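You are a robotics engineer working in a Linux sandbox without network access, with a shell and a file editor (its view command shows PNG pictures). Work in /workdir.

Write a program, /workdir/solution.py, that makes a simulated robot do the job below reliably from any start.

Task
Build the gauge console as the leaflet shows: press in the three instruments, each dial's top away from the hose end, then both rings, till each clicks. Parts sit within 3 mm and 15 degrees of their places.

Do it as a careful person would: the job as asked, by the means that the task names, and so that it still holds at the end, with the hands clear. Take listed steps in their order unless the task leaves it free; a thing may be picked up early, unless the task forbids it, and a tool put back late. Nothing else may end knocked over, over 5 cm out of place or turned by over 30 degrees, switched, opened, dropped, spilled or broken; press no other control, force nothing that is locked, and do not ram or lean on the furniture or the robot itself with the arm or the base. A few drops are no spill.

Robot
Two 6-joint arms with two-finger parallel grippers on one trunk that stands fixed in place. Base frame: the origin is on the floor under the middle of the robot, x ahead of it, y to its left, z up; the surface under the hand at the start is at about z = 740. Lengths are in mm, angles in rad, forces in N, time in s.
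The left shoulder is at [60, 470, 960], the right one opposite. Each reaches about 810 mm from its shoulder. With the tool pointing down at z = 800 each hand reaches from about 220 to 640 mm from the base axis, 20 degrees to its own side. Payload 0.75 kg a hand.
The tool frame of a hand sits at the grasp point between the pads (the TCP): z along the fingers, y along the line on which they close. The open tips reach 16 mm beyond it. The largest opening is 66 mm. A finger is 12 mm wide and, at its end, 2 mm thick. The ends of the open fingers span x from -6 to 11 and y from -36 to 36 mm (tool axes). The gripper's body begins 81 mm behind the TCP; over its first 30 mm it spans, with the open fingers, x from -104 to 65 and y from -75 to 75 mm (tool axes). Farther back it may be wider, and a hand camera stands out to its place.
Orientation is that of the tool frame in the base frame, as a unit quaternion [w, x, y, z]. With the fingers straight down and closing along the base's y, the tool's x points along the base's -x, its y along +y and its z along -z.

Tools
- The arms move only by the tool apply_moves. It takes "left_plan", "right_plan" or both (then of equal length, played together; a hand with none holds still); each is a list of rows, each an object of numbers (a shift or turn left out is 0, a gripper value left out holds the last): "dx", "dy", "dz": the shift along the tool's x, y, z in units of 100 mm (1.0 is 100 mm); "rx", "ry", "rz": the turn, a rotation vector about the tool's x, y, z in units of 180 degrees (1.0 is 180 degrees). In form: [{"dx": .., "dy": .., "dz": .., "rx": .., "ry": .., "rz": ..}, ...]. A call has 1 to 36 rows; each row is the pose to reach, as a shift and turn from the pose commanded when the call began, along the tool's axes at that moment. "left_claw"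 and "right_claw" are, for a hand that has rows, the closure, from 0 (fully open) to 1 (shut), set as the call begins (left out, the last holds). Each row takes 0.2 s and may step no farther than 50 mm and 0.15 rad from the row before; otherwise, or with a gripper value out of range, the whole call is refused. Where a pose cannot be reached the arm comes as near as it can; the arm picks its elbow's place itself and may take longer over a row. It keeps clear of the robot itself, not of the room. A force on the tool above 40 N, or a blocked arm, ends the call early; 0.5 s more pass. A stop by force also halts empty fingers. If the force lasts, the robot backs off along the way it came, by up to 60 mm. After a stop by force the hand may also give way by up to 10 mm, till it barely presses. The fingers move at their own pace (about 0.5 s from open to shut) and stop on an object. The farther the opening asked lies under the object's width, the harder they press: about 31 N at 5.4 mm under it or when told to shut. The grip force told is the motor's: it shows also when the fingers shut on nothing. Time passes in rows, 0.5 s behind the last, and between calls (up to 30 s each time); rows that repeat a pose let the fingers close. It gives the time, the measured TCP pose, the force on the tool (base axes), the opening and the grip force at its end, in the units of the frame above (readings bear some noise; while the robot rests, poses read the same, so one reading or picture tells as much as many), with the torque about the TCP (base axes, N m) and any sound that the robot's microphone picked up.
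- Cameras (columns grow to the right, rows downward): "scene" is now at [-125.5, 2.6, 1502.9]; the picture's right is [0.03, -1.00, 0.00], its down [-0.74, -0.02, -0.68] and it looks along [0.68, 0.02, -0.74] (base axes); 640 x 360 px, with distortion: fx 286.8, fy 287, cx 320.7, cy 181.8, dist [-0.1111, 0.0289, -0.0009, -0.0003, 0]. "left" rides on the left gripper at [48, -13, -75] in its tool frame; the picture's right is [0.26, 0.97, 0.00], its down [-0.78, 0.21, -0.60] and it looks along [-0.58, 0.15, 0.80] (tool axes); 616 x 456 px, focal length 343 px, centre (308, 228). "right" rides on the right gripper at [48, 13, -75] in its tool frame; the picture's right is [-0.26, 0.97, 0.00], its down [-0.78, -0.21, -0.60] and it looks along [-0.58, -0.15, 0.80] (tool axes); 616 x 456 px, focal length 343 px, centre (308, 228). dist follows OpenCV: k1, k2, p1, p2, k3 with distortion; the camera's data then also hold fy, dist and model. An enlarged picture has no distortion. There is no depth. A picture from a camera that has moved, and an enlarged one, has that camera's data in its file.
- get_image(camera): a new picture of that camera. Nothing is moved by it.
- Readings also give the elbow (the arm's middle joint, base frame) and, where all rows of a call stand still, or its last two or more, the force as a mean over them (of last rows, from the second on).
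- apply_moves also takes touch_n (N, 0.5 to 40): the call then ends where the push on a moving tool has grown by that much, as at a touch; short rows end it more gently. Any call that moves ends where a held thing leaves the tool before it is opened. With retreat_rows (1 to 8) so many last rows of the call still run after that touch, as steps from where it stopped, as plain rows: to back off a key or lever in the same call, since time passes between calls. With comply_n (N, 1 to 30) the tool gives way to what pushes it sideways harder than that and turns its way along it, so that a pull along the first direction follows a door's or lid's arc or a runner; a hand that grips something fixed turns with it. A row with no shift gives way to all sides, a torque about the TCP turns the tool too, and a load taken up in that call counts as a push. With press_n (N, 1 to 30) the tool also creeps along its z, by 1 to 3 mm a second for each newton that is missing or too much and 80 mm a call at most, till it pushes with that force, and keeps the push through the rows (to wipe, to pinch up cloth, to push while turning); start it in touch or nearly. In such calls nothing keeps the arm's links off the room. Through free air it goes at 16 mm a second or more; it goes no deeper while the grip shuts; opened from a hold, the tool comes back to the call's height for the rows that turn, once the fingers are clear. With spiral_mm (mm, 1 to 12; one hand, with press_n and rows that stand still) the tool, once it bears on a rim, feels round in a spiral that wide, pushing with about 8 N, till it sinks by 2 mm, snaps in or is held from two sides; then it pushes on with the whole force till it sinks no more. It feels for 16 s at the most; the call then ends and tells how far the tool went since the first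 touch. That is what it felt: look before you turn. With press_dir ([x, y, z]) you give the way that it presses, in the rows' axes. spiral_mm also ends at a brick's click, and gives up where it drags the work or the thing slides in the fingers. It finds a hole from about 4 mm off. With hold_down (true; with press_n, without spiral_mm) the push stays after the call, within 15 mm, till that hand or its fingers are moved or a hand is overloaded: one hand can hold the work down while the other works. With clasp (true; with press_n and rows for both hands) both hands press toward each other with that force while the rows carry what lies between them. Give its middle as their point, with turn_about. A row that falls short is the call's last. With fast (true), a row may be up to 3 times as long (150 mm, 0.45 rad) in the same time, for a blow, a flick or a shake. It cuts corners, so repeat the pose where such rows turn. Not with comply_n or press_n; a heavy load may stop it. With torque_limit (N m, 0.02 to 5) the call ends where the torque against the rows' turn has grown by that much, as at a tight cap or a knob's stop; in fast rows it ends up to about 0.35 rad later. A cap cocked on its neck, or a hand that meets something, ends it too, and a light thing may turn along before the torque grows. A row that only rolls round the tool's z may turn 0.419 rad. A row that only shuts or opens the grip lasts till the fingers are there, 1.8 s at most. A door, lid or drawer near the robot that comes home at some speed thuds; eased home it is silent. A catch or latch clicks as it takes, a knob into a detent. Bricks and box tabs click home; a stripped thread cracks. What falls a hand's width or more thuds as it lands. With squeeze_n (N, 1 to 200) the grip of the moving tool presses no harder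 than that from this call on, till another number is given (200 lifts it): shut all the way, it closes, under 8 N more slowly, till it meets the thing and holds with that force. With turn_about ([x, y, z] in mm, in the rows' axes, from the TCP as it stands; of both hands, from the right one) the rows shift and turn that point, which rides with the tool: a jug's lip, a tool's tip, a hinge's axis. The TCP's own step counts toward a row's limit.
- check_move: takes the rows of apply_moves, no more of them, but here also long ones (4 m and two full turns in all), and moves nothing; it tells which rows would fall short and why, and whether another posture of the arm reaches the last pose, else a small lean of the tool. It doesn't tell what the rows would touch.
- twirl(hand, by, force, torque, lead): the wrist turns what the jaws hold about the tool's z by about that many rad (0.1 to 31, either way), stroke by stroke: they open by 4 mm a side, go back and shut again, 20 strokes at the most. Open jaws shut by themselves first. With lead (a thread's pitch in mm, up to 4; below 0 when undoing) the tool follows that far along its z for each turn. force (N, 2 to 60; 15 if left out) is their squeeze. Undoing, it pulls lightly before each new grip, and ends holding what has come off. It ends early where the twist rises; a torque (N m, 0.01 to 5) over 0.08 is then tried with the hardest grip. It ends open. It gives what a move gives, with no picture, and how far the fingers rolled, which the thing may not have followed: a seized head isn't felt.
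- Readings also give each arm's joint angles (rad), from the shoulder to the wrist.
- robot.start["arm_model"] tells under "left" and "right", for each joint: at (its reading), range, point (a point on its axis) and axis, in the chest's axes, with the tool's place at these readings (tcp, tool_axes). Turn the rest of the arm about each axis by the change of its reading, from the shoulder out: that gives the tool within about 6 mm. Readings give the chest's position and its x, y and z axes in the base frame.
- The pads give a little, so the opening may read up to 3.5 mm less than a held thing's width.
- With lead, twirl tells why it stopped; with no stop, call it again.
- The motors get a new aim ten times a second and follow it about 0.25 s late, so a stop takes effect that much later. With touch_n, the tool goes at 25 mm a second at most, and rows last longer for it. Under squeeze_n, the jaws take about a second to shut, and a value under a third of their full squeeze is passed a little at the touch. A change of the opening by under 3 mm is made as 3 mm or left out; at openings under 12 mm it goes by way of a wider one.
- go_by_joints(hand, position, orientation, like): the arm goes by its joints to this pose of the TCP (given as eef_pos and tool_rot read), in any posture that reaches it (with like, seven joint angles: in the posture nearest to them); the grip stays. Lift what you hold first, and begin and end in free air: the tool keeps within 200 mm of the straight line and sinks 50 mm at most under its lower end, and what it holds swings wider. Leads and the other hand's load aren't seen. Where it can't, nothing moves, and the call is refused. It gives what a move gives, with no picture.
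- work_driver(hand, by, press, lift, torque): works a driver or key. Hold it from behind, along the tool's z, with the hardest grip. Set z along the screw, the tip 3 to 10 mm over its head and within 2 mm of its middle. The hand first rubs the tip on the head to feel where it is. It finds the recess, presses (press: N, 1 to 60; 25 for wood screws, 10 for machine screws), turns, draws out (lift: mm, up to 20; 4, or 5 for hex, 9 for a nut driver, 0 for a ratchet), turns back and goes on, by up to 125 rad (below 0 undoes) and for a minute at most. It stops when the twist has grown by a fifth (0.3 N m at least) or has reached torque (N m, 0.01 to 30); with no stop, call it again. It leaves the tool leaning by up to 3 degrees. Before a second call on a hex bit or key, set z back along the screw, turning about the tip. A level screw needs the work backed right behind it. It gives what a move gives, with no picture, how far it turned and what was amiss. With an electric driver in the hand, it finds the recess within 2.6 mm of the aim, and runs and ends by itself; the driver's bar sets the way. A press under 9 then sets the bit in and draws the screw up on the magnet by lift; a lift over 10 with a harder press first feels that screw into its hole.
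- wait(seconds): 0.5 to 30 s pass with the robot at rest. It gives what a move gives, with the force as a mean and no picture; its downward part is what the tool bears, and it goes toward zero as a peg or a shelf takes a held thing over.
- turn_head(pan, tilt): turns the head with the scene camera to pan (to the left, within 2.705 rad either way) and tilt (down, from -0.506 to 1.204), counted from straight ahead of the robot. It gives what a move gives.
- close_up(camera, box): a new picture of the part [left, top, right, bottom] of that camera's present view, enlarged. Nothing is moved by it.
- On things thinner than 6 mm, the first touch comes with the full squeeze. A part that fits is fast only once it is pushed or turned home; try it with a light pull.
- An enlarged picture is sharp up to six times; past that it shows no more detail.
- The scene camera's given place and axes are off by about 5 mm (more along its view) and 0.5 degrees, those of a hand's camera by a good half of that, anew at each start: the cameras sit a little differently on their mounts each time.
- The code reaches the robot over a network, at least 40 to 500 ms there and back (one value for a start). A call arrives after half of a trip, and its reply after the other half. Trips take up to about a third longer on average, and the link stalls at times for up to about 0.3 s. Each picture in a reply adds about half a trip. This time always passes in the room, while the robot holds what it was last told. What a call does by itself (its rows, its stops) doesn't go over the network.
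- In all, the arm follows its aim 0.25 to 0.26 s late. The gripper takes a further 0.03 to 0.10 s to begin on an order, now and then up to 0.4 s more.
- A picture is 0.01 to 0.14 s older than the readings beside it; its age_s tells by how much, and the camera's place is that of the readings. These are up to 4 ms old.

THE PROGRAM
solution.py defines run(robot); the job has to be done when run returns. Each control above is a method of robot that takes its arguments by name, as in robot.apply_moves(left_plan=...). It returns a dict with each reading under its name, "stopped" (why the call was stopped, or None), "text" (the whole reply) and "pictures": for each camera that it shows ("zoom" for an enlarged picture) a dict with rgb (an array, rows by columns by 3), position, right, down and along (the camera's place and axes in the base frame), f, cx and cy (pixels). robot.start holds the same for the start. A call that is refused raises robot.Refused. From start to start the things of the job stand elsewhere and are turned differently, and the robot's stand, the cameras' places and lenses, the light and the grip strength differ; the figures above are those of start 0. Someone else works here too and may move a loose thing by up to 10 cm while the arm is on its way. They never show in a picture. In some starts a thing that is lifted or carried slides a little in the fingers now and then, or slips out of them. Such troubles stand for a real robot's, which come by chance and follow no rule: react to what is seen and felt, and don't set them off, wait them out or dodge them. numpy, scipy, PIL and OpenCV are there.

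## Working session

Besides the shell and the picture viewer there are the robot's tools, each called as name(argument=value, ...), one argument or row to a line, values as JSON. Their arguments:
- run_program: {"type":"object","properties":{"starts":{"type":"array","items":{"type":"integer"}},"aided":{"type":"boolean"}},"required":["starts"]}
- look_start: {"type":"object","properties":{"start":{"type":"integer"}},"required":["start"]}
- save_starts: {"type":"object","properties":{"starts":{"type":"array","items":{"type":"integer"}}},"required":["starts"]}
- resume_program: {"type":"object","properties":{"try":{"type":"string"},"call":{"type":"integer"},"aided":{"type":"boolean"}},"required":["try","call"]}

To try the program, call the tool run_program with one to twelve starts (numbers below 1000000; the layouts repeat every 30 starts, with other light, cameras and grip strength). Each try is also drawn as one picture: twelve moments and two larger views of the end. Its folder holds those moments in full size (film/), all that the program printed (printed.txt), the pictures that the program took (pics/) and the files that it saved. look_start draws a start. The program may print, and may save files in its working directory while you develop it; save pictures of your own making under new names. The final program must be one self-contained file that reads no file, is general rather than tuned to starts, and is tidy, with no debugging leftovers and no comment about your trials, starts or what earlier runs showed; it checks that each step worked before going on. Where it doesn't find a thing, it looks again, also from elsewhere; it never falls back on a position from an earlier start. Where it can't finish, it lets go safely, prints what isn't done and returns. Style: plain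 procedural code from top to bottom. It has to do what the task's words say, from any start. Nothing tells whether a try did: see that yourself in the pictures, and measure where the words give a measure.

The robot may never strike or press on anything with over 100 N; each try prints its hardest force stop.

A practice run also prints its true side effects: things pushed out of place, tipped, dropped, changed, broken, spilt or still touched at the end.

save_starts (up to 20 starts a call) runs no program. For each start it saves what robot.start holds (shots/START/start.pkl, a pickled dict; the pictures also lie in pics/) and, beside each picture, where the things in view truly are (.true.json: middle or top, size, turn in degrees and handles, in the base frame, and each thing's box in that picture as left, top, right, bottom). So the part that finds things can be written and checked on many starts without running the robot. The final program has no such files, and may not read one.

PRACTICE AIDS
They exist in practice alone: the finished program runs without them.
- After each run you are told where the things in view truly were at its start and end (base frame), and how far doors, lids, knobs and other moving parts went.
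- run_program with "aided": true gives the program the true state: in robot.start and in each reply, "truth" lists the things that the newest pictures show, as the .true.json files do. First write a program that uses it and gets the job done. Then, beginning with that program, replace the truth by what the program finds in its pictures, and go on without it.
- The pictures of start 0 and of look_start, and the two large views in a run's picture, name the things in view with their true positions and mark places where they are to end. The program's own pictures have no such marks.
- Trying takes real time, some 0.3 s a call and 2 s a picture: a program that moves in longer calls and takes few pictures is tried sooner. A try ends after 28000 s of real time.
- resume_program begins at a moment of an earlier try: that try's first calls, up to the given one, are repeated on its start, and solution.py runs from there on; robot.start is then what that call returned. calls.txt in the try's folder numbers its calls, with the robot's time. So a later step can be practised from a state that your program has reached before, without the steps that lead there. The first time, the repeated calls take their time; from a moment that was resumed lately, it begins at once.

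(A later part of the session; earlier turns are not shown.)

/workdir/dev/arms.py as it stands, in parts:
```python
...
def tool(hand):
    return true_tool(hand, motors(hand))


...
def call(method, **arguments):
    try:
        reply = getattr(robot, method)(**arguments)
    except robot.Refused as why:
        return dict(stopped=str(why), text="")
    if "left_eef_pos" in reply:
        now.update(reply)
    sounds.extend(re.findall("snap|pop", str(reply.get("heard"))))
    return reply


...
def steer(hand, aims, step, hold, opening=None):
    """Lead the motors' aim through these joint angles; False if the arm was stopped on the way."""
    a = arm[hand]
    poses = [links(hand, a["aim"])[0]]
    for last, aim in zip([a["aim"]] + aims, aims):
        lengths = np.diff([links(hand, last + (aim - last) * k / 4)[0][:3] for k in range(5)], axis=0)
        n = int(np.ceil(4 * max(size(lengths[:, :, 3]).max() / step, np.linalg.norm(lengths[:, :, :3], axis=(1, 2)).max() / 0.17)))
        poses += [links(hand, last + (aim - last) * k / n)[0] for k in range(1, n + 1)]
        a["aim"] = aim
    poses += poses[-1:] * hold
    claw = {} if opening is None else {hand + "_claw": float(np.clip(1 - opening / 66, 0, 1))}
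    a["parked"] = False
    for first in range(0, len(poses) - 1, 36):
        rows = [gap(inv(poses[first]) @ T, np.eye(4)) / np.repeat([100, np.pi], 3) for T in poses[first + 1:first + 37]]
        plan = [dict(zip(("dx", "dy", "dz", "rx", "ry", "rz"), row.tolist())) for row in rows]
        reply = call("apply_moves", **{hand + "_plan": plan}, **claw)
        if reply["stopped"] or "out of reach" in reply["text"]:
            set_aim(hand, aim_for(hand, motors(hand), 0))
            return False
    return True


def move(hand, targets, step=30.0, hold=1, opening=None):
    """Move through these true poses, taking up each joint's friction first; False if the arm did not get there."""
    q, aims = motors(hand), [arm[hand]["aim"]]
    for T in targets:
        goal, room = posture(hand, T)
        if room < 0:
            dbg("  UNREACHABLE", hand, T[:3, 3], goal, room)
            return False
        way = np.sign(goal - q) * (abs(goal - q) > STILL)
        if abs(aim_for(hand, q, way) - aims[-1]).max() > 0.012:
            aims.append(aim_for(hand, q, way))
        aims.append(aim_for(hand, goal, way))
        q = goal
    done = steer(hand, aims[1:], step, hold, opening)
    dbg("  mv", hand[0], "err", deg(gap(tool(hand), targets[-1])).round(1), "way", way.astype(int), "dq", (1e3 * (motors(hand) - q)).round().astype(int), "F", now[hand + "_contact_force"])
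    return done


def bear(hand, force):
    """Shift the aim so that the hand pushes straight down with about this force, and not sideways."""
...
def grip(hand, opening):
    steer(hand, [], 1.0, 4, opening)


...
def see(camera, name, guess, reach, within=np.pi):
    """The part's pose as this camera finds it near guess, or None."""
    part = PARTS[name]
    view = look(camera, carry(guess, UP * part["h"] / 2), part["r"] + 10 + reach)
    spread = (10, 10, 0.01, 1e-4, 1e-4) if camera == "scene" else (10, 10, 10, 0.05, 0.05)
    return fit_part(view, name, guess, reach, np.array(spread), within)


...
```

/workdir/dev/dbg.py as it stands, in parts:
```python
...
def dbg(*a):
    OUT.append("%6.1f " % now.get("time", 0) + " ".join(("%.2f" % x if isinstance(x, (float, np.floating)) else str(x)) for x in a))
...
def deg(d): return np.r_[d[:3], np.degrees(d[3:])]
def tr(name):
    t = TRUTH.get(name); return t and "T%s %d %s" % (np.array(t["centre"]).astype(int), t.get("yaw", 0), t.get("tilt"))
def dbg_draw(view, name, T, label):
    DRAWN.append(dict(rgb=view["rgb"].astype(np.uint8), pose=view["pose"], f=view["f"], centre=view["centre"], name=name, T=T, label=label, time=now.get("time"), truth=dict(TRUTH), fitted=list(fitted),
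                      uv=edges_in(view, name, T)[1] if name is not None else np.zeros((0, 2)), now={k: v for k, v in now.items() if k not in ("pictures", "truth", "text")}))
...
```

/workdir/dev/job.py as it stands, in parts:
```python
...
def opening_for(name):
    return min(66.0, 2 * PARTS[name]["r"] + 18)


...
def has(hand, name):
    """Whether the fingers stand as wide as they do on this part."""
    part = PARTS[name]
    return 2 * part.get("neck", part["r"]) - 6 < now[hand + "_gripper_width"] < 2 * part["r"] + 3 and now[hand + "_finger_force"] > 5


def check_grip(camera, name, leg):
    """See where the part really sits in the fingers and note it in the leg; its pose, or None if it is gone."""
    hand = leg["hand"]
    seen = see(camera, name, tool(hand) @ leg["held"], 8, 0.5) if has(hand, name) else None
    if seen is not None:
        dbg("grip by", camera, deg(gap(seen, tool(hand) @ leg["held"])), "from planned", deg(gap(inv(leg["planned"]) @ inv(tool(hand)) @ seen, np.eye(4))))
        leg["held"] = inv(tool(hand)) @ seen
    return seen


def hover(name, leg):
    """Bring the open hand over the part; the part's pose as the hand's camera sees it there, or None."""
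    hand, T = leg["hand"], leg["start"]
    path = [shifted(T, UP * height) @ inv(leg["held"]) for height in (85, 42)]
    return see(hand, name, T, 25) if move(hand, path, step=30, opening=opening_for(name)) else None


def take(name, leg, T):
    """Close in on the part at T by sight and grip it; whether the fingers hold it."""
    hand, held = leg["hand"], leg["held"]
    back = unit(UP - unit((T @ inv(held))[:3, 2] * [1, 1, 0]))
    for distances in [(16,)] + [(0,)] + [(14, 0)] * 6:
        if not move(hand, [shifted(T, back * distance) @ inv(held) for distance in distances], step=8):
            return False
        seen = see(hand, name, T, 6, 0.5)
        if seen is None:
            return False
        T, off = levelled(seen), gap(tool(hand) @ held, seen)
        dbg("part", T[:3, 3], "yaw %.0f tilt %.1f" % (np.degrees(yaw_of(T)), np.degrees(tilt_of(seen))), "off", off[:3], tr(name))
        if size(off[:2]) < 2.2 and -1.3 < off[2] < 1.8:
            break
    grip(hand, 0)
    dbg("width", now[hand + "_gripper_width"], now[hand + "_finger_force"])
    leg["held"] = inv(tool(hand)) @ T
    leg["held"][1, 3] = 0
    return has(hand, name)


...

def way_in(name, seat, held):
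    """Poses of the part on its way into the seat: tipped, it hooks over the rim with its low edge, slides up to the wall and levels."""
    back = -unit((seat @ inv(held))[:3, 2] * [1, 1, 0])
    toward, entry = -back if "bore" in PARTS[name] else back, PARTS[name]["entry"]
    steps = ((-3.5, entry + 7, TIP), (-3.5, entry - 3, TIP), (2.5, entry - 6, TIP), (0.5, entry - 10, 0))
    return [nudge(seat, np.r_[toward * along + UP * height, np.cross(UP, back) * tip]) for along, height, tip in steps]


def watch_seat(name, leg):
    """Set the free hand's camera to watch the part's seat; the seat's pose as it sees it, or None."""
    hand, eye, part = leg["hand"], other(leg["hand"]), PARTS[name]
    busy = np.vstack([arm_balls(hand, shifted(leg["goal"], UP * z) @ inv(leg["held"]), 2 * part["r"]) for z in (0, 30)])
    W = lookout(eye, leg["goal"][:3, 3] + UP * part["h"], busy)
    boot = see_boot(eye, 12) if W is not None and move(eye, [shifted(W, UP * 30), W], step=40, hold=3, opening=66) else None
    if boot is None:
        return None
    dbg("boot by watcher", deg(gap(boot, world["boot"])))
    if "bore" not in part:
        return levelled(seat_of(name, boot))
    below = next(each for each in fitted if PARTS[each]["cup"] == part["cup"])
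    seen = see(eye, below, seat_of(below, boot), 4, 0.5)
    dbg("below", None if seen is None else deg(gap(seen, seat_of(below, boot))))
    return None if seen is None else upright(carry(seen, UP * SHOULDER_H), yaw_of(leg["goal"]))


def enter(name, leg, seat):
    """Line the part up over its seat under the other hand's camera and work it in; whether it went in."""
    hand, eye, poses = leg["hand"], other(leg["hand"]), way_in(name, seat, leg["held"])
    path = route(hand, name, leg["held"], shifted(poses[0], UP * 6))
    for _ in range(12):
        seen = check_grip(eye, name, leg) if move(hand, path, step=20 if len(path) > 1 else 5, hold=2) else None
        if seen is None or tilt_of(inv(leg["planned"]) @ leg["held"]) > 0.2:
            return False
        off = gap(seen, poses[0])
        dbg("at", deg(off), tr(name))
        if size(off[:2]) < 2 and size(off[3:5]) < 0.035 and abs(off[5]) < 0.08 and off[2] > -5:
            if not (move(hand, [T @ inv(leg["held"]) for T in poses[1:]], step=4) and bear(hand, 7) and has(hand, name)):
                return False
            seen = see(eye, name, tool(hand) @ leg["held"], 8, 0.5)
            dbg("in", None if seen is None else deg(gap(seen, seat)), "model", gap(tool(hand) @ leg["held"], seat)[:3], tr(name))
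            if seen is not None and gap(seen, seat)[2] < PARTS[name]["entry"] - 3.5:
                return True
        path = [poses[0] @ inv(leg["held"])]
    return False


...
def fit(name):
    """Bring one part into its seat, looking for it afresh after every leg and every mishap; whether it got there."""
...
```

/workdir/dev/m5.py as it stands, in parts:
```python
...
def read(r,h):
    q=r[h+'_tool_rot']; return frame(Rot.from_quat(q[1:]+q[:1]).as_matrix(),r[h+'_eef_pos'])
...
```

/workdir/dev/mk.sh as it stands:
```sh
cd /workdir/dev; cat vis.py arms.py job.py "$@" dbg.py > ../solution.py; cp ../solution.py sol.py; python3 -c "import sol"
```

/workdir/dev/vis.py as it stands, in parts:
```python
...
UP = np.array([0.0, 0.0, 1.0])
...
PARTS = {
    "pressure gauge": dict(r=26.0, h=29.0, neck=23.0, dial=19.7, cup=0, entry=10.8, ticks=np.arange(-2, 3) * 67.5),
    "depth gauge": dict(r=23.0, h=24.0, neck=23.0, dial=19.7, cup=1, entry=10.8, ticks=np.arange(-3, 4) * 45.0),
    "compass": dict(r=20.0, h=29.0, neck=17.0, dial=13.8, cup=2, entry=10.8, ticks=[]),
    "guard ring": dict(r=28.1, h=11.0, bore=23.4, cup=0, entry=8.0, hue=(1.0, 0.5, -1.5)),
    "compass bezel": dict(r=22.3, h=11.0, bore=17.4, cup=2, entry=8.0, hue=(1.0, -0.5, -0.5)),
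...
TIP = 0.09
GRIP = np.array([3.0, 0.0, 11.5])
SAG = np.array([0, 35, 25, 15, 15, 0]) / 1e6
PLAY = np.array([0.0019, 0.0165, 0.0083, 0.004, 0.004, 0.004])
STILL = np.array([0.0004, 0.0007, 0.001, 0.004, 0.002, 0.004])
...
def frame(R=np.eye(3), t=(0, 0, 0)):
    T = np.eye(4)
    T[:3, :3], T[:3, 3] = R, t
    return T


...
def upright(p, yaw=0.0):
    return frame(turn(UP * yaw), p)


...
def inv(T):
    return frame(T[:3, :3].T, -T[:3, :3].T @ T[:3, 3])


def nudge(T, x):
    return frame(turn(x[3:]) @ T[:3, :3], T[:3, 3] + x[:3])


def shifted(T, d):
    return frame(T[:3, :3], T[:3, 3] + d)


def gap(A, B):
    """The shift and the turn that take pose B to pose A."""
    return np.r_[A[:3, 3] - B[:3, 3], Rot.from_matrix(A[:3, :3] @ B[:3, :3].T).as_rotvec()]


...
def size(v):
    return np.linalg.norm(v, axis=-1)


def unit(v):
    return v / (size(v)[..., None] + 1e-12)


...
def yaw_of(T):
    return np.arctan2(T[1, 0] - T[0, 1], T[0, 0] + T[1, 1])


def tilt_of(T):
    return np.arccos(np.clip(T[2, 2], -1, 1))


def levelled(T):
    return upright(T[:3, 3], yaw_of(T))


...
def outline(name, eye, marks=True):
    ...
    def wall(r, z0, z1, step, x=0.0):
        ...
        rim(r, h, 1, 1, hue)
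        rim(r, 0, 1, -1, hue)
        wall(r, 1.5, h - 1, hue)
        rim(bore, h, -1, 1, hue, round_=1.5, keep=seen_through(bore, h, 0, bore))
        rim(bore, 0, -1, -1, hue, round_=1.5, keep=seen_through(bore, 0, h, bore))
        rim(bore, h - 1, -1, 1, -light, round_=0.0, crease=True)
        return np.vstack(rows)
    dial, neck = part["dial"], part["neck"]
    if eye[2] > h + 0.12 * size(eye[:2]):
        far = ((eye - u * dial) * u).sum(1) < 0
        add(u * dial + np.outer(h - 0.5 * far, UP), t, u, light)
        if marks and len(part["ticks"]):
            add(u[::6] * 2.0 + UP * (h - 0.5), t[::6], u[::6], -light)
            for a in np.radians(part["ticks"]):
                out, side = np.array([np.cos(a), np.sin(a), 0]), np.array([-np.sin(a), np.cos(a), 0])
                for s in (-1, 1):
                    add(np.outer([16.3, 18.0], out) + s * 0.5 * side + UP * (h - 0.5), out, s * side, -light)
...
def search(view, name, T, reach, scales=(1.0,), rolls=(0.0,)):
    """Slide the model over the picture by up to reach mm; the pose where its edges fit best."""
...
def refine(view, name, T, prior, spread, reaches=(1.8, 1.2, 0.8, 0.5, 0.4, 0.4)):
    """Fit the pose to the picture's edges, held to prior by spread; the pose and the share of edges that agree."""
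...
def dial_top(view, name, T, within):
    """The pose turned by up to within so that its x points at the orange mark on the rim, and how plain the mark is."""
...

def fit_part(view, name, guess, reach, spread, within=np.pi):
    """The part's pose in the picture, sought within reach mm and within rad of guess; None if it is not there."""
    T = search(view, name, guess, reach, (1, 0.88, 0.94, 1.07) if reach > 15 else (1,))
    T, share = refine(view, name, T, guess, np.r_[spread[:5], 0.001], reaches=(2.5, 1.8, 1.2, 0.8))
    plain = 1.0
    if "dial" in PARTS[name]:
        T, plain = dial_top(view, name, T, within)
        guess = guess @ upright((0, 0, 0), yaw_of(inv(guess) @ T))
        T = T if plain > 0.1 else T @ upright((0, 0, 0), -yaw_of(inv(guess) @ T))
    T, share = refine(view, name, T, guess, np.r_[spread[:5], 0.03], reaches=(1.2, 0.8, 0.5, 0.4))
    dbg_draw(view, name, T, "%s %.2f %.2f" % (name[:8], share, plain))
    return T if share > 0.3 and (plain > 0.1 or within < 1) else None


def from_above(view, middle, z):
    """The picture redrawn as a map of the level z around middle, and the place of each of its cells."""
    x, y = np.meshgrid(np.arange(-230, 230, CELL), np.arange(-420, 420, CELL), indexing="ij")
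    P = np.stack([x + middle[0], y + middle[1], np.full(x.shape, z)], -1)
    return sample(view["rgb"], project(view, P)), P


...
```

```bash
cd /workdir/dev; python3 - <<'EOF'
v = open("vis.py").read()
a = v.index("def fit_part("); b = v.index("def from_above(")
v = v[:a] + '''def fit_part(view, name, guess, reach, spread, within):
    """The part's pose in the picture, sought within reach mm and within rad of guess; None if it is not there."""
    fits = []
    for T in (guess, search(view, name, guess, reach, (1, 0.88, 0.94, 1.07) if reach > 15 else (1,))):
        T, _ = refine(view, name, T, guess, np.r_[spread, 0.001], (1.2, 0.8) if T is guess else (2.5, 1.8, 1.2, 0.8))
        marked, plain = dial_top(view, name, T, within) if "dial" in PARTS[name] and within else (T, 1.0)
        T = marked if plain > 0.1 else T
        T, share = refine(view, name, T, guess @ upright((0, 0, 0), yaw_of(inv(guess) @ T)), np.r_[spread, 0.03], (1.2, 0.8, 0.5, 0.4))
        fits.append((share * (plain > 0.1 or within < 1), T))
    share, T = max(fits, key=lambda fit: fit[0])
    dbg_draw(view, name, T, "%s %.2f %.2f %.2f" % (name[:8], fits[0][0], fits[1][0], plain))
    return T if share > 0.3 else None


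''' + v[b:]
v = v.replace("h + 0.12 * size(eye[:2])", "h + 0.07 * size(eye[:2])")
v = v.replace("SAG = np.array([0, 35, 25, 15, 15, 0]) / 1e6\nPLAY = np.array([0.0019, 0.0165, 0.0083, 0.004, 0.004, 0.004])", "SAG = np.array([0, 38, 26, 15, 15, 0]) / 1e6\nPLAY = np.array([0.0017, 0.0165, 0.007, 0.004, 0.0035, 0.004])")
open("vis.py","w").write(v)

j = open("job.py").read()
j = j.replace("see(camera, name, tool(hand) @ leg[\"held\"], 8, 0.5) if has", "see(camera, name, tool(hand) @ leg[\"held\"], 8, 0.5 * (camera != hand)) if has")
a = j.index("def hover("); b = j.index("    grip(hand, 0)")
j = j[:a] + '''def hover(name, leg):
    """Bring the open hand over the part; the part's pose as the hand's camera sees it there, or None."""
    hand, T = leg["hand"], leg["start"] @ inv(leg["held"])
    T = shifted(T, T[:3, 2] * 42 / T[2, 2])
    return see(hand, name, leg["start"], 25) if move(hand, [shifted(T, UP * 40), T], opening=opening_for(name)) else None


def take(name, leg, T):
    """Close in on the part at T by sight and grip it; whether the fingers hold it."""
    hand, held, trail = leg["hand"], leg["held"], np.zeros(3)
    for distances in [(18,), (0,)] + [(14, 0)] * 6:
        path = [shifted(T, -trail) @ inv(held) @ upright(-UP * distance) for distance in distances]
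        seen = see(hand, name, T, 6, 0) if move(hand, path, step=8) else None
        if seen is None:
            return False
        T, off = levelled(seen), gap(tool(hand) @ held, seen)
        dbg("part", T[:3, 3], "yaw %.0f tilt %.1f" % (np.degrees(yaw_of(T)), np.degrees(tilt_of(seen))), "off", off[:3], tr(name))
        if size(off[:2]) < 2.6 and -1.3 < off[2] < 1.8:
            break
        trail += 0.5 * (gap(tool(hand), path[-1])[:3] - trail)
''' + j[b:]
a = j.index("def way_in("); b = j.index("def watch_seat(")
j = j[:a] + '''def way_in(name, seat, held):
    """Poses of the part on its way to the seat: tipped, it hooks over the rim with its low edge and slides up to the wall."""
    back = -unit((seat @ inv(held))[:3, 2] * [1, 1, 0])
    tip = np.cross(UP, back) * (-TIP if "bore" in PARTS[name] else TIP)
    return [nudge(seat, np.r_[back * along + UP * (PARTS[name]["entry"] + height), tip]) for along, height in ((-3.5, 7), (-3, -2.5), (3.5, -4))]


def work_in(name, leg, seat, poses):
    """Lead the part through these poses, let it sink in and level it; whether it is still in the fingers."""
    hand, held = leg["hand"], leg["held"]
    if not (move(hand, [T @ inv(held) for T in poses], step=4) and bear(hand, 6)):
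        return False
    dbg("  sunk", deg(gap(tool(hand) @ held, seat)))
    level = frame(seat[:3, :3], (tool(hand) @ held)[:3, 3] - UP)
    return move(hand, [level @ inv(held)], step=4) and bear(hand, 6) and bear(hand, 8) and has(hand, name)


''' + j[b:]
j = j.replace('''            if not (move(hand, [T @ inv(leg["held"]) for T in poses[1:]], step=4) and bear(hand, 7) and has(hand, name)):
''','''            if not work_in(name, leg, seat, poses[1:]):
''')
j = j.replace("move(eye, [shifted(W, UP * 30), W], step=40, hold=3, opening=66)","move(eye, [W], step=40, hold=3, opening=66)")
open("job.py","w").write(j)
EOF
sh mk.sh; cat > sm.py <<'EOF'
"""sm.py RUN : one line a start"""
import sys,glob,re,pickle,numpy as np
for f in sorted(glob.glob("../runs/%s*/dbg.txt"%sys.argv[1]), key=lambda s:int(re.search(r"start(\d+)",s)[1])):
    L=open(f).read().split("\n"); out=[]
    for l in L:
        w=l.split()
        if len(w)<2: continue
        k=w[1]
        if k=="PLAN": out.append(" | %s%s%s@%s "%(w[2][0].upper() if "bezel" not in l else "B", "l" if " left " in l else "r", "" if " home " in l else "s", w[0].split(".")[0]))
        elif k=="PRESS": out.append(" | AGAIN ")
        elif k=="hover": out.append("h" if "None" not in w[2] else "h?")
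        elif k=="part": out.append(".")
        elif k=="width": out.append("g")
        elif k=="at": out.append("a")
        elif k=="in": out.append("i?" if w[2]=="None" else "i%.0f"%float(re.findall(r"-?[\d.]+",l.split("[")[1])[2]))
        elif k=="bear" and "snap" in l or k=="bear" and "pop" in l: out.append("(%s %s r%.2f)"%(" ".join(re.findall("snap|pop",l)).replace("snap","S"),l.split(",")[2].split("]")[0].strip(),float(l.split("room")[1].split()[0])))
        elif k=="seated": out.append("?" if "] None" in l else "")
        elif k=="UNREACHABLE": out.append("U")
        elif k=="!" and not re.search(r"None \[\] \{'heard': '(snap|, )*'\}",l): out.append("<%s>"%re.sub(r"\s+"," ",l.split("!")[1]).replace("apply_moves","")[:70])
        elif k=="cpu": out.append(" | t=%s cpu %s"%(w[0],w[2]))
    print(re.search(r"start(\d+)",f)[1], "".join(out))
EOF
```

```text
(no output)
```

run_program(
  starts=[3,5,6,8,9,10],
  aided=true,
)

```text
start 3: the program ran to its end; ended at 521 s after 335 calls; force stops 0; side effects: none; picture: runs/018_start3/film.png
truly, at the start (base frame, mm): pressure gauge capsule middle [530.0, 145.0, 765.0], turned -40.0 degrees; depth gauge capsule middle [510.0, -100.0, 763.0], turned -155.0 degrees; compass capsule middle [565.0, -175.0, 765.0], turned -60.0 degrees; gauge guard ring middle [590.0, 225.0, 756.0], turned 90.0 degrees; compass bezel middle [610.0, -95.0, 756.0], turned 90.0 degrees; console boot middle [560.0, 20.0, 760.0], turned -90.0 degrees; console job board middle [565.0, 20.0, 750.0], turned -90.0 degrees
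truly, at the end (base frame, mm): pressure gauge capsule middle [522.0, 21.0, 772.0], turned -88.0 degrees; depth gauge capsule middle [580.0, 23.0, 769.0], turned -89.0 degrees; compass capsule middle [632.0, 24.0, 772.0], turned -91.0 degrees; gauge guard ring middle [522.0, 21.0, 785.0], turned 71.0 degrees; compass bezel middle [632.0, 24.0, 784.0], turned 132.0 degrees; blue hose middle [502.0, -405.0, 744.0]; red hose middle [502.0, -523.0, 744.0]; blue hose plug middle [608.0, -373.0, 747.0], turned -90.0 degrees; red hose plug middle [608.0, -555.0, 747.0], turned -90.0 degrees; green hose middle [503.0, -641.0, 744.0]; green hose plug middle [608.0, -609.0, 747.0], turned -90.0 degrees; console boot middle [557.0, 22.0, 760.0], turned -88.0 degrees; console job board middle [564.0, 21.0, 750.0], turned -90.0 degrees; green hose plug middle [608.0, -673.0, 747.0], turned -90.0 degrees
The console is built.

start 5: the program ran to its end; ended at 631 s after 442 calls; force stops 0; side effects: none; picture: runs/018_start5/film.png
truly, at the start (base frame, mm): pressure gauge capsule middle [530.0, 145.0, 765.0], turned -40.0 degrees; depth gauge capsule middle [510.0, -100.0, 763.0], turned -155.0 degrees; compass capsule middle [565.0, -175.0, 765.0], turned -60.0 degrees; gauge guard ring middle [590.0, 225.0, 756.0], turned 90.0 degrees; compass bezel middle [610.0, -95.0, 756.0], turned 90.0 degrees; console boot middle [560.0, 20.0, 760.0], turned -90.0 degrees; console job board middle [565.0, 20.0, 750.0], turned -90.0 degrees; blue hose middle [502.0, -405.0, 744.0]; blue hose plug middle [607.0, -373.0, 747.0], turned -90.0 degrees
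truly, at the end (base frame, mm): pressure gauge capsule middle [522.0, 20.0, 772.0], turned -89.0 degrees; depth gauge capsule middle [580.0, 21.0, 769.0], turned -88.0 degrees; compass capsule middle [632.0, 23.0, 772.0], turned -92.0 degrees; gauge guard ring middle [607.0, 217.0, 756.0], turned 85.0 degrees; compass bezel middle [610.0, -95.0, 756.0], turned 90.0 degrees; blue hose middle [502.0, -405.0, 744.0]; red hose middle [502.0, -523.0, 744.0]; blue hose plug middle [607.0, -373.0, 747.0], turned -90.0 degrees; red hose plug middle [607.0, -491.0, 747.0], turned -90.0 degrees; green hose middle [502.0, -641.0, 744.0]; green hose plug middle [607.0, -609.0, 747.0], turned -90.0 degrees; console boot middle [558.0, 21.0, 760.0], turned -89.0 degrees; console job board middle [565.0, 20.0, 750.0], turned -90.0 degrees
Not done: guard ring, compass bezel

start 6: the program ran to its end; ended at 569 s after 437 calls; force stops 0; side effects: none; picture: runs/018_start6/film.png
truly, at the start (base frame, mm): pressure gauge capsule middle [530.0, 145.0, 765.0], turned -40.0 degrees; depth gauge capsule middle [510.0, -100.0, 763.0], turned -155.0 degrees; compass capsule middle [565.0, -175.0, 765.0], turned -60.0 degrees; gauge guard ring middle [590.0, 225.0, 756.0], turned 90.0 degrees; compass bezel middle [610.0, -95.0, 756.0], turned 90.0 degrees; console boot middle [560.0, 20.0, 760.0], turned -90.0 degrees; console job board middle [565.0, 20.0, 750.0], turned -90.0 degrees; blue hose middle [502.0, -405.0, 744.0]; blue hose plug middle [607.0, -373.0, 747.0], turned -90.0 degrees
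truly, at the end (base frame, mm): pressure gauge capsule middle [522.0, 20.0, 772.0], turned -89.0 degrees; depth gauge capsule middle [580.0, 20.0, 769.0], turned -89.0 degrees; compass capsule middle [632.0, 20.0, 772.0], turned -93.0 degrees; gauge guard ring middle [593.0, 222.0, 756.0], turned 88.0 degrees; compass bezel middle [610.0, -95.0, 756.0], turned 90.0 degrees; blue hose middle [502.0, -405.0, 744.0]; red hose middle [502.0, -523.0, 744.0]; blue hose plug middle [607.0, -373.0, 747.0], turned -90.0 degrees; red hose plug middle [607.0, -555.0, 747.0], turned -90.0 degrees; green hose middle [502.0, -641.0, 744.0]; green hose plug middle [607.0, -609.0, 747.0], turned -90.0 degrees; console boot middle [557.0, 20.0, 760.0], turned -90.0 degrees; console job board middle [565.0, 20.0, 750.0], turned -90.0 degrees
Not done: guard ring, compass bezel

start 8: the program ran to its end; ended at 835 s after 570 calls; force stops 0; side effects: none; picture: runs/018_start8/film.png
truly, at the start (base frame, mm): pressure gauge capsule middle [530.0, 145.0, 765.0], turned -40.0 degrees; depth gauge capsule middle [510.0, -100.0, 763.0], turned -155.0 degrees; compass capsule middle [565.0, -175.0, 765.0], turned -60.0 degrees; gauge guard ring middle [590.0, 225.0, 756.0], turned 90.0 degrees; compass bezel middle [610.0, -95.0, 756.0], turned 90.0 degrees; yellow hose middle [502.0, -759.0, 744.0]; green hose middle [502.0, -641.0, 744.0]; console boot middle [560.0, 20.0, 760.0], turned -90.0 degrees; console job board middle [565.0, 20.0, 750.0], turned -90.0 degrees; black hose middle [502.0, -877.0, 744.0]; red hose middle [502.0, -523.0, 744.0]; yellow hose plug middle [607.0, -727.0, 747.0], turned -90.0 degrees; green hose plug middle [607.0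, -673.0, 747.0], turned -90.0 degrees; yellow hose plug middle [607.0, -791.0, 747.0], turned -90.0 degrees; green hose plug middle [607.0, -609.0, 747.0], turned -90.0 degrees; black hose plug middle [607.0, -845.0, 747.0], turned -90.0 degrees
truly, at the end (base frame, mm): pressure gauge capsule middle [523.0, 21.0, 772.0], turned -88.0 degrees; depth gauge capsule middle [581.0, 22.0, 769.0], turned -89.0 degrees; compass capsule middle [633.0, 23.0, 772.0], turned -92.0 degrees; gauge guard ring middle [523.0, 21.0, 785.0], turned 59.0 degrees; compass bezel middle [633.0, 23.0, 784.0], turned 98.0 degrees; blue hose middle [502.0, -405.0, 744.0]; red hose middle [502.0, -523.0, 744.0]; blue hose plug middle [607.0, -373.0, 747.0], turned -90.0 degrees; red hose plug middle [607.0, -555.0, 747.0], turned -90.0 degrees; green hose middle [502.0, -641.0, 744.0]; green hose plug middle [607.0, -609.0, 747.0], turned -90.0 degrees; console boot middle [558.0, 22.0, 760.0], turned -89.0 degrees; console job board middle [564.0, 21.0, 750.0], turned -90.0 degrees; green hose plug middle [607.0, -673.0, 747.0], turned -90.0 degrees
The console is built.

start 9: the program ran to its end; ended at 386 s after 267 calls; force stops 0; side effects: none; picture: runs/018_start9/film.png
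truly, at the start (base frame, mm): pressure gauge capsule middle [530.0, 145.0, 765.0], turned -40.0 degrees; depth gauge capsule middle [510.0, -100.0, 763.0], turned -155.0 degrees; compass capsule middle [565.0, -175.0, 765.0], turned -60.0 degrees; gauge guard ring middle [590.0, 225.0, 756.0], turned 90.0 degrees; compass bezel middle [610.0, -95.0, 756.0], turned 90.0 degrees; yellow hose middle [502.0, -759.0, 744.0]; green hose middle [503.0, -641.0, 744.0]; black hose middle [503.0, -877.0, 744.0]; red hose middle [502.0, -523.0, 744.0]; yellow hose plug middle [608.0, -727.0, 747.0], turned -90.0 degrees; green hose plug middle [608.0, -673.0, 747.0], turned -90.0 degrees; yellow hose plug middle [608.0, -791.0, 747.0], turned -90.0 degrees; console boot middle [560.0, 20.0, 760.0], turned -90.0 degrees; green hose plug middle [608.0, -609.0, 747.0], turned -90.0 degrees
truly, at the end (base frame, mm): pressure gauge capsule middle [522.0, 20.0, 772.0], turned -88.0 degrees; depth gauge capsule middle [580.0, 22.0, 769.0], turned -87.0 degrees; compass capsule middle [632.0, 24.0, 772.0], turned -92.0 degrees; gauge guard ring middle [522.0, 20.0, 785.0], turned 73.0 degrees; compass bezel middle [632.0, 24.0, 784.0], turned 77.0 degrees; blue hose middle [502.0, -405.0, 744.0]; red hose middle [502.0, -523.0, 744.0]; blue hose plug middle [608.0, -373.0, 747.0], turned -90.0 degrees; red hose plug middle [608.0, -555.0, 747.0], turned -90.0 degrees; green hose middle [503.0, -641.0, 744.0]; green hose plug middle [608.0, -609.0, 747.0], turned -90.0 degrees; console boot middle [557.0, 21.0, 760.0], turned -88.0 degrees; console job board middle [564.0, 20.0, 750.0], turned -90.0 degrees; green hose plug middle [608.0, -673.0, 747.0], turned -90.0 degrees
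The console is built.

start 10: the program ran to its end; ended at 704 s after 513 calls; force stops 0; side effects: none; picture: runs/018_start10/film.png
truly, at the start (base frame, mm): pressure gauge capsule middle [530.0, 145.0, 765.0], turned -40.0 degrees; depth gauge capsule middle [510.0, -100.0, 763.0], turned -155.0 degrees; compass capsule middle [565.0, -175.0, 765.0], turned -60.0 degrees; gauge guard ring middle [590.0, 225.0, 756.0], turned 90.0 degrees; compass bezel middle [610.0, -95.0, 756.0], turned 90.0 degrees; blue hose middle [502.0, -405.0, 744.0]; console boot middle [560.0, 20.0, 760.0], turned -90.0 degrees; console job board middle [565.0, 20.0, 750.0], turned -90.0 degrees; blue hose plug middle [608.0, -373.0, 747.0], turned -90.0 degrees; blue hose plug middle [608.0, -437.0, 747.0], turned -90.0 degrees; red hose middle [502.0, -523.0, 744.0]
truly, at the end (base frame, mm): pressure gauge capsule middle [523.0, 21.0, 772.0], turned -87.0 degrees; depth gauge capsule middle [581.0, 22.0, 769.0], turned -90.0 degrees; compass capsule middle [633.0, 23.0, 772.0], turned -91.0 degrees; gauge guard ring middle [608.0, 218.0, 756.0], turned 80.0 degrees; compass bezel middle [610.0, -95.0, 756.0], turned 90.0 degrees; blue hose middle [502.0, -405.0, 744.0]; red hose middle [502.0, -523.0, 744.0]; blue hose plug middle [608.0, -373.0, 747.0], turned -90.0 degrees; blue hose plug middle [608.0, -437.0, 747.0], turned -90.0 degrees; red hose plug middle [608.0, -555.0, 747.0], turned -90.0 degrees; green hose middle [503.0, -641.0, 744.0]; green hose plug middle [608.0, -609.0, 747.0], turned -90.0 degrees; console boot middle [558.0, 21.0, 760.0], turned -89.0 degrees; console job board middle [565.0, 20.0, 750.0], turned -90.0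 degrees
Not done: guard ring, compass bezel
```

```bash
cd /workdir/dev; python3 sm.py 018
```

```text
3  | Pl@56 h..gaaai1(S 27.4 r0.09) | Drs@110 h..g | Drs@136 h...g | Dl@168 h? | Drs@175 h...g | Dl@206 h..gaai8aai6(S 22.8 r0.13) | Crs@277 h....g | Cl@312 h..gaai7(S 20.5 r0.05) | Gl@369 h..gaai1(S 20.9 r0.17) | Brs@420 h..g | Bl@447 h...gaai5ai4(S 19.2 r0.09) | t=521.2 cpu 45.60
5  | Pl@55 h..gaai3(S 20.0 r0.12) | Dr@104 h..gaaai1(S 19.7 r0.06) | Crs@162 h..g | Cl@193 h..gaai-2(S 20.0 r0.06) | Gl@249 h..gU | Gl@282 h..gU | Gl@315 h..gU | Gl@346 h..gU | Gl@378 h..gU | Gl@409 h..gU | Gl@440 h..gU | Gl@471 h..gU | Gl@503 h..gU | Gl@535 h..gU | Gl@566 h..gU | Gl@599 h..gU | t=631.2 cpu 48.01
6  | Pl@50 h..gaai2(S 20.8 r0.11) | Dr@98 h..gaai4(S 27.6 r0.03) | Crs@151 h..g | Cl@177 h..gaai3(S 20.6 r0.06) | Gl@228 h..gU | Gl@257 h..gU | Gl@285 h..gU | Gl@313 h..gU | Gl@342 h..gU | Gl@370 h..gU | Gl@398 h..gU | Gl@427 h..gU | Gl@455 h..gU | Gl@484 h..gU | Gl@512 h..gU | Gl@540 h..gU | t=568.8 cpu 44.77
8  | Pl@52 h..gaai2(S 23.6 r0.12) | Dr@104 h...gaai0(S 21.9 r0.05) | Crs@158 h...g | Cl@186 h..gaai7 | Cl@246 h..gaai7(S 36.3 r0.02)<  None [] {'heard': 'pop, pop, pop'}>(pop pop pop 17.4 r0.09)(S 5.0 r0.12) | AGAIN  | AGAIN ..g(S 21.7 r0.08) | AGAIN ..g(S 20.3 r0.06) | Gl@355 h..gaUU | Gl@403 h..gU | Gl@436 h..gU | Gl@467 h..gU | Gl@497 h..gU | Gl@526 h..gaU | Gl@568 h..gU | Gl@598 h..gU | Gl@629 h...gaUU<  stopped in row 36 (left hand): the held thing left the tool; the com> | Gl@672 h..gaUUUU | Gl@706 h..gaai1(S 20.1 r0.18) | Brs@757 h..g | Bl@782 h..ga<  None [] {'heard': 'pop'}>(pop 2.4 r0.13)i2(S S 22.9 r0.07) | t=835.1 cpu 53.62
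9  | Pl@53 h..gaai1(S 22.7 r0.10) | Dr@101 h..g | Dr@123 h...gaai1(S 24.2 r0.03) | Crs@179 h..g | Cl@205 h..gaai6(S 13.3 r0.06) | Gl@258 h..gaaai1(S 18.8 r0.17) | Brs@308 h..g | Bl@334 h..gaai4(S 17.9 r0.07) | t=386.0 cpu 30.89
10  | Pl@52 h..g<  stopped in row 10 (left hand): the held thing left the tool; the com> | Pl@78 h..gaai1(S 20.0 r0.12) | Dr@124 h..g | Dr@147 h..g<  stopped in row 12 (right hand): the held thing left the tool; the co> | Dl@173 h..gaai8ai0(S 19.7 r0.11) | Crs@238 h..g | Cl@264 h..gaai3(S 22.0 r0.03) | Gl@317 h..gU | Gl@349 h..gaU | Gl@389 h..gaU | Gl@429 h..gU | Gl@461 h..gU | Gl@492 h..gU | Gl@522 h..gU | Gl@554 h..gU | Gl@584 h..gU | Gl@614 h..gU | Gl@645 h..gU | Gl@674 h..gU | t=704.0 cpu 52.00
```

```bash
cd /workdir/dev; ls -la; wc -l vis.py arms.py job.py dbg.py; cat mk.sh; ls /workdir /workdir/tries 2>/dev/null | head -80
```

```text
total 348
drwxr-xr-x 2 agent agent  4096 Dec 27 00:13 .
drwxr-xr-x 7 agent agent  4096 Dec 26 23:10 ..
-rw-r--r-- 1 agent agent 14779 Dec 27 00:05 arms.py
-rw-r--r-- 1 agent agent 13818 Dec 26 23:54 arms_v1.py
-rw-r--r-- 1 agent agent  2506 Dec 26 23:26 bundle.py
-rw-r--r-- 1 agent agent 23411 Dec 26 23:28 core.py
-rw-r--r-- 1 agent agent 23411 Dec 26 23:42 core_old.py
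-rw-r--r-- 1 agent agent  2244 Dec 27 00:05 dbg.py
-rw-r--r-- 1 agent agent  1030 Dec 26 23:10 e1.py
-rw-r--r-- 1 agent agent  1103 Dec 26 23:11 e2.py
-rw-r--r-- 1 agent agent   914 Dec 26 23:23 e3.py
-rw-r--r-- 1 agent agent  1360 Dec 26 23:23 e3b.py
-rw-r--r-- 1 agent agent  3033 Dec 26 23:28 e4.py
-rw-r--r-- 1 agent agent  2473 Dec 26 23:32 e5.py
-rw-r--r-- 1 agent agent  2233 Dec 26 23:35 e6.py
-rw-r--r-- 1 agent agent  2347 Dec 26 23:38 e7.py
-rw-r--r-- 1 agent agent  1660 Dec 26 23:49 e8.py
-rw-r--r-- 1 agent agent   823 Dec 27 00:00 e9.py
-rw-r--r-- 1 agent agent  2520 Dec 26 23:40 fit_fingers.py
-rw-r--r-- 1 agent agent 19359 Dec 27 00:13 job.py
-rw-r--r-- 1 agent agent 14609 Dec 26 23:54 job_v1.py
-rw-r--r-- 1 agent agent   185 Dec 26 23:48 lg.sh
-rw-r--r-- 1 agent agent  2764 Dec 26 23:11 lib0.py
-rw-r--r-- 1 agent agent  4709 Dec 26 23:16 m1.py
-rw-r--r-- 1 agent agent   837 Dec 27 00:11 m10.py
-rw-r--r-- 1 agent agent  2331 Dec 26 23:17 m2.py
-rw-r--r-- 1 agent agent  2182 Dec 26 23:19 m3.py
-rw-r--r-- 1 agent agent   868 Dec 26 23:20 m4.py
-rw-r--r-- 1 agent agent  1490 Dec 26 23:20 m5.py
-rw-r--r-- 1 agent agent  1463 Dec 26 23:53 m6.py
-rw-r--r-- 1 agent agent   547 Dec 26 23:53 m7.py
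-rw-r--r-- 1 agent agent   781 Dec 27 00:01 m8.py
-rw-r--r-- 1 agent agent   637 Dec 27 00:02 m9.py
-rw-r--r-- 1 agent agent   123 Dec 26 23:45 mk.sh
-rw-r--r-- 1 agent agent   850 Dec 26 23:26 p_cmd.py
-rw-r--r-- 1 agent agent   919 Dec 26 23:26 plot.py
-rw-r--r-- 1 agent agent   726 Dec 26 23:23 show.py
-rw-r--r-- 1 agent agent  1471 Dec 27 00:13 sm.py
-rw-r--r-- 1 agent agent 54427 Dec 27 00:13 sol.py
-rw-r--r-- 1 agent agent   506 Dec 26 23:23 t_ik.py
-rw-r--r-- 1 agent agent  1189 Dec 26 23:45 t_plan.py
-rw-r--r-- 1 agent agent  1090 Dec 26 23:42 t_scene.py
-rw-r--r-- 1 agent agent   738 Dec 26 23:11 tile.py
-rw-r--r-- 1 agent agent   755 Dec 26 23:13 util.py
-rw-r--r-- 1 agent agent 18045 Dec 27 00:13 vis.py
-rw-r--r-- 1 agent agent  2026 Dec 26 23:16 vis0.py
  410 vis.py
  311 arms.py
  382 job.py
   40 dbg.py
 1143 total
cd /workdir/dev; cat vis.py arms.py job.py "$@" dbg.py > ../solution.py; cp ../solution.py sol.py; python3 -c "import sol"
/workdir:
dev
pics
runs
shots
solution.py
start0
```

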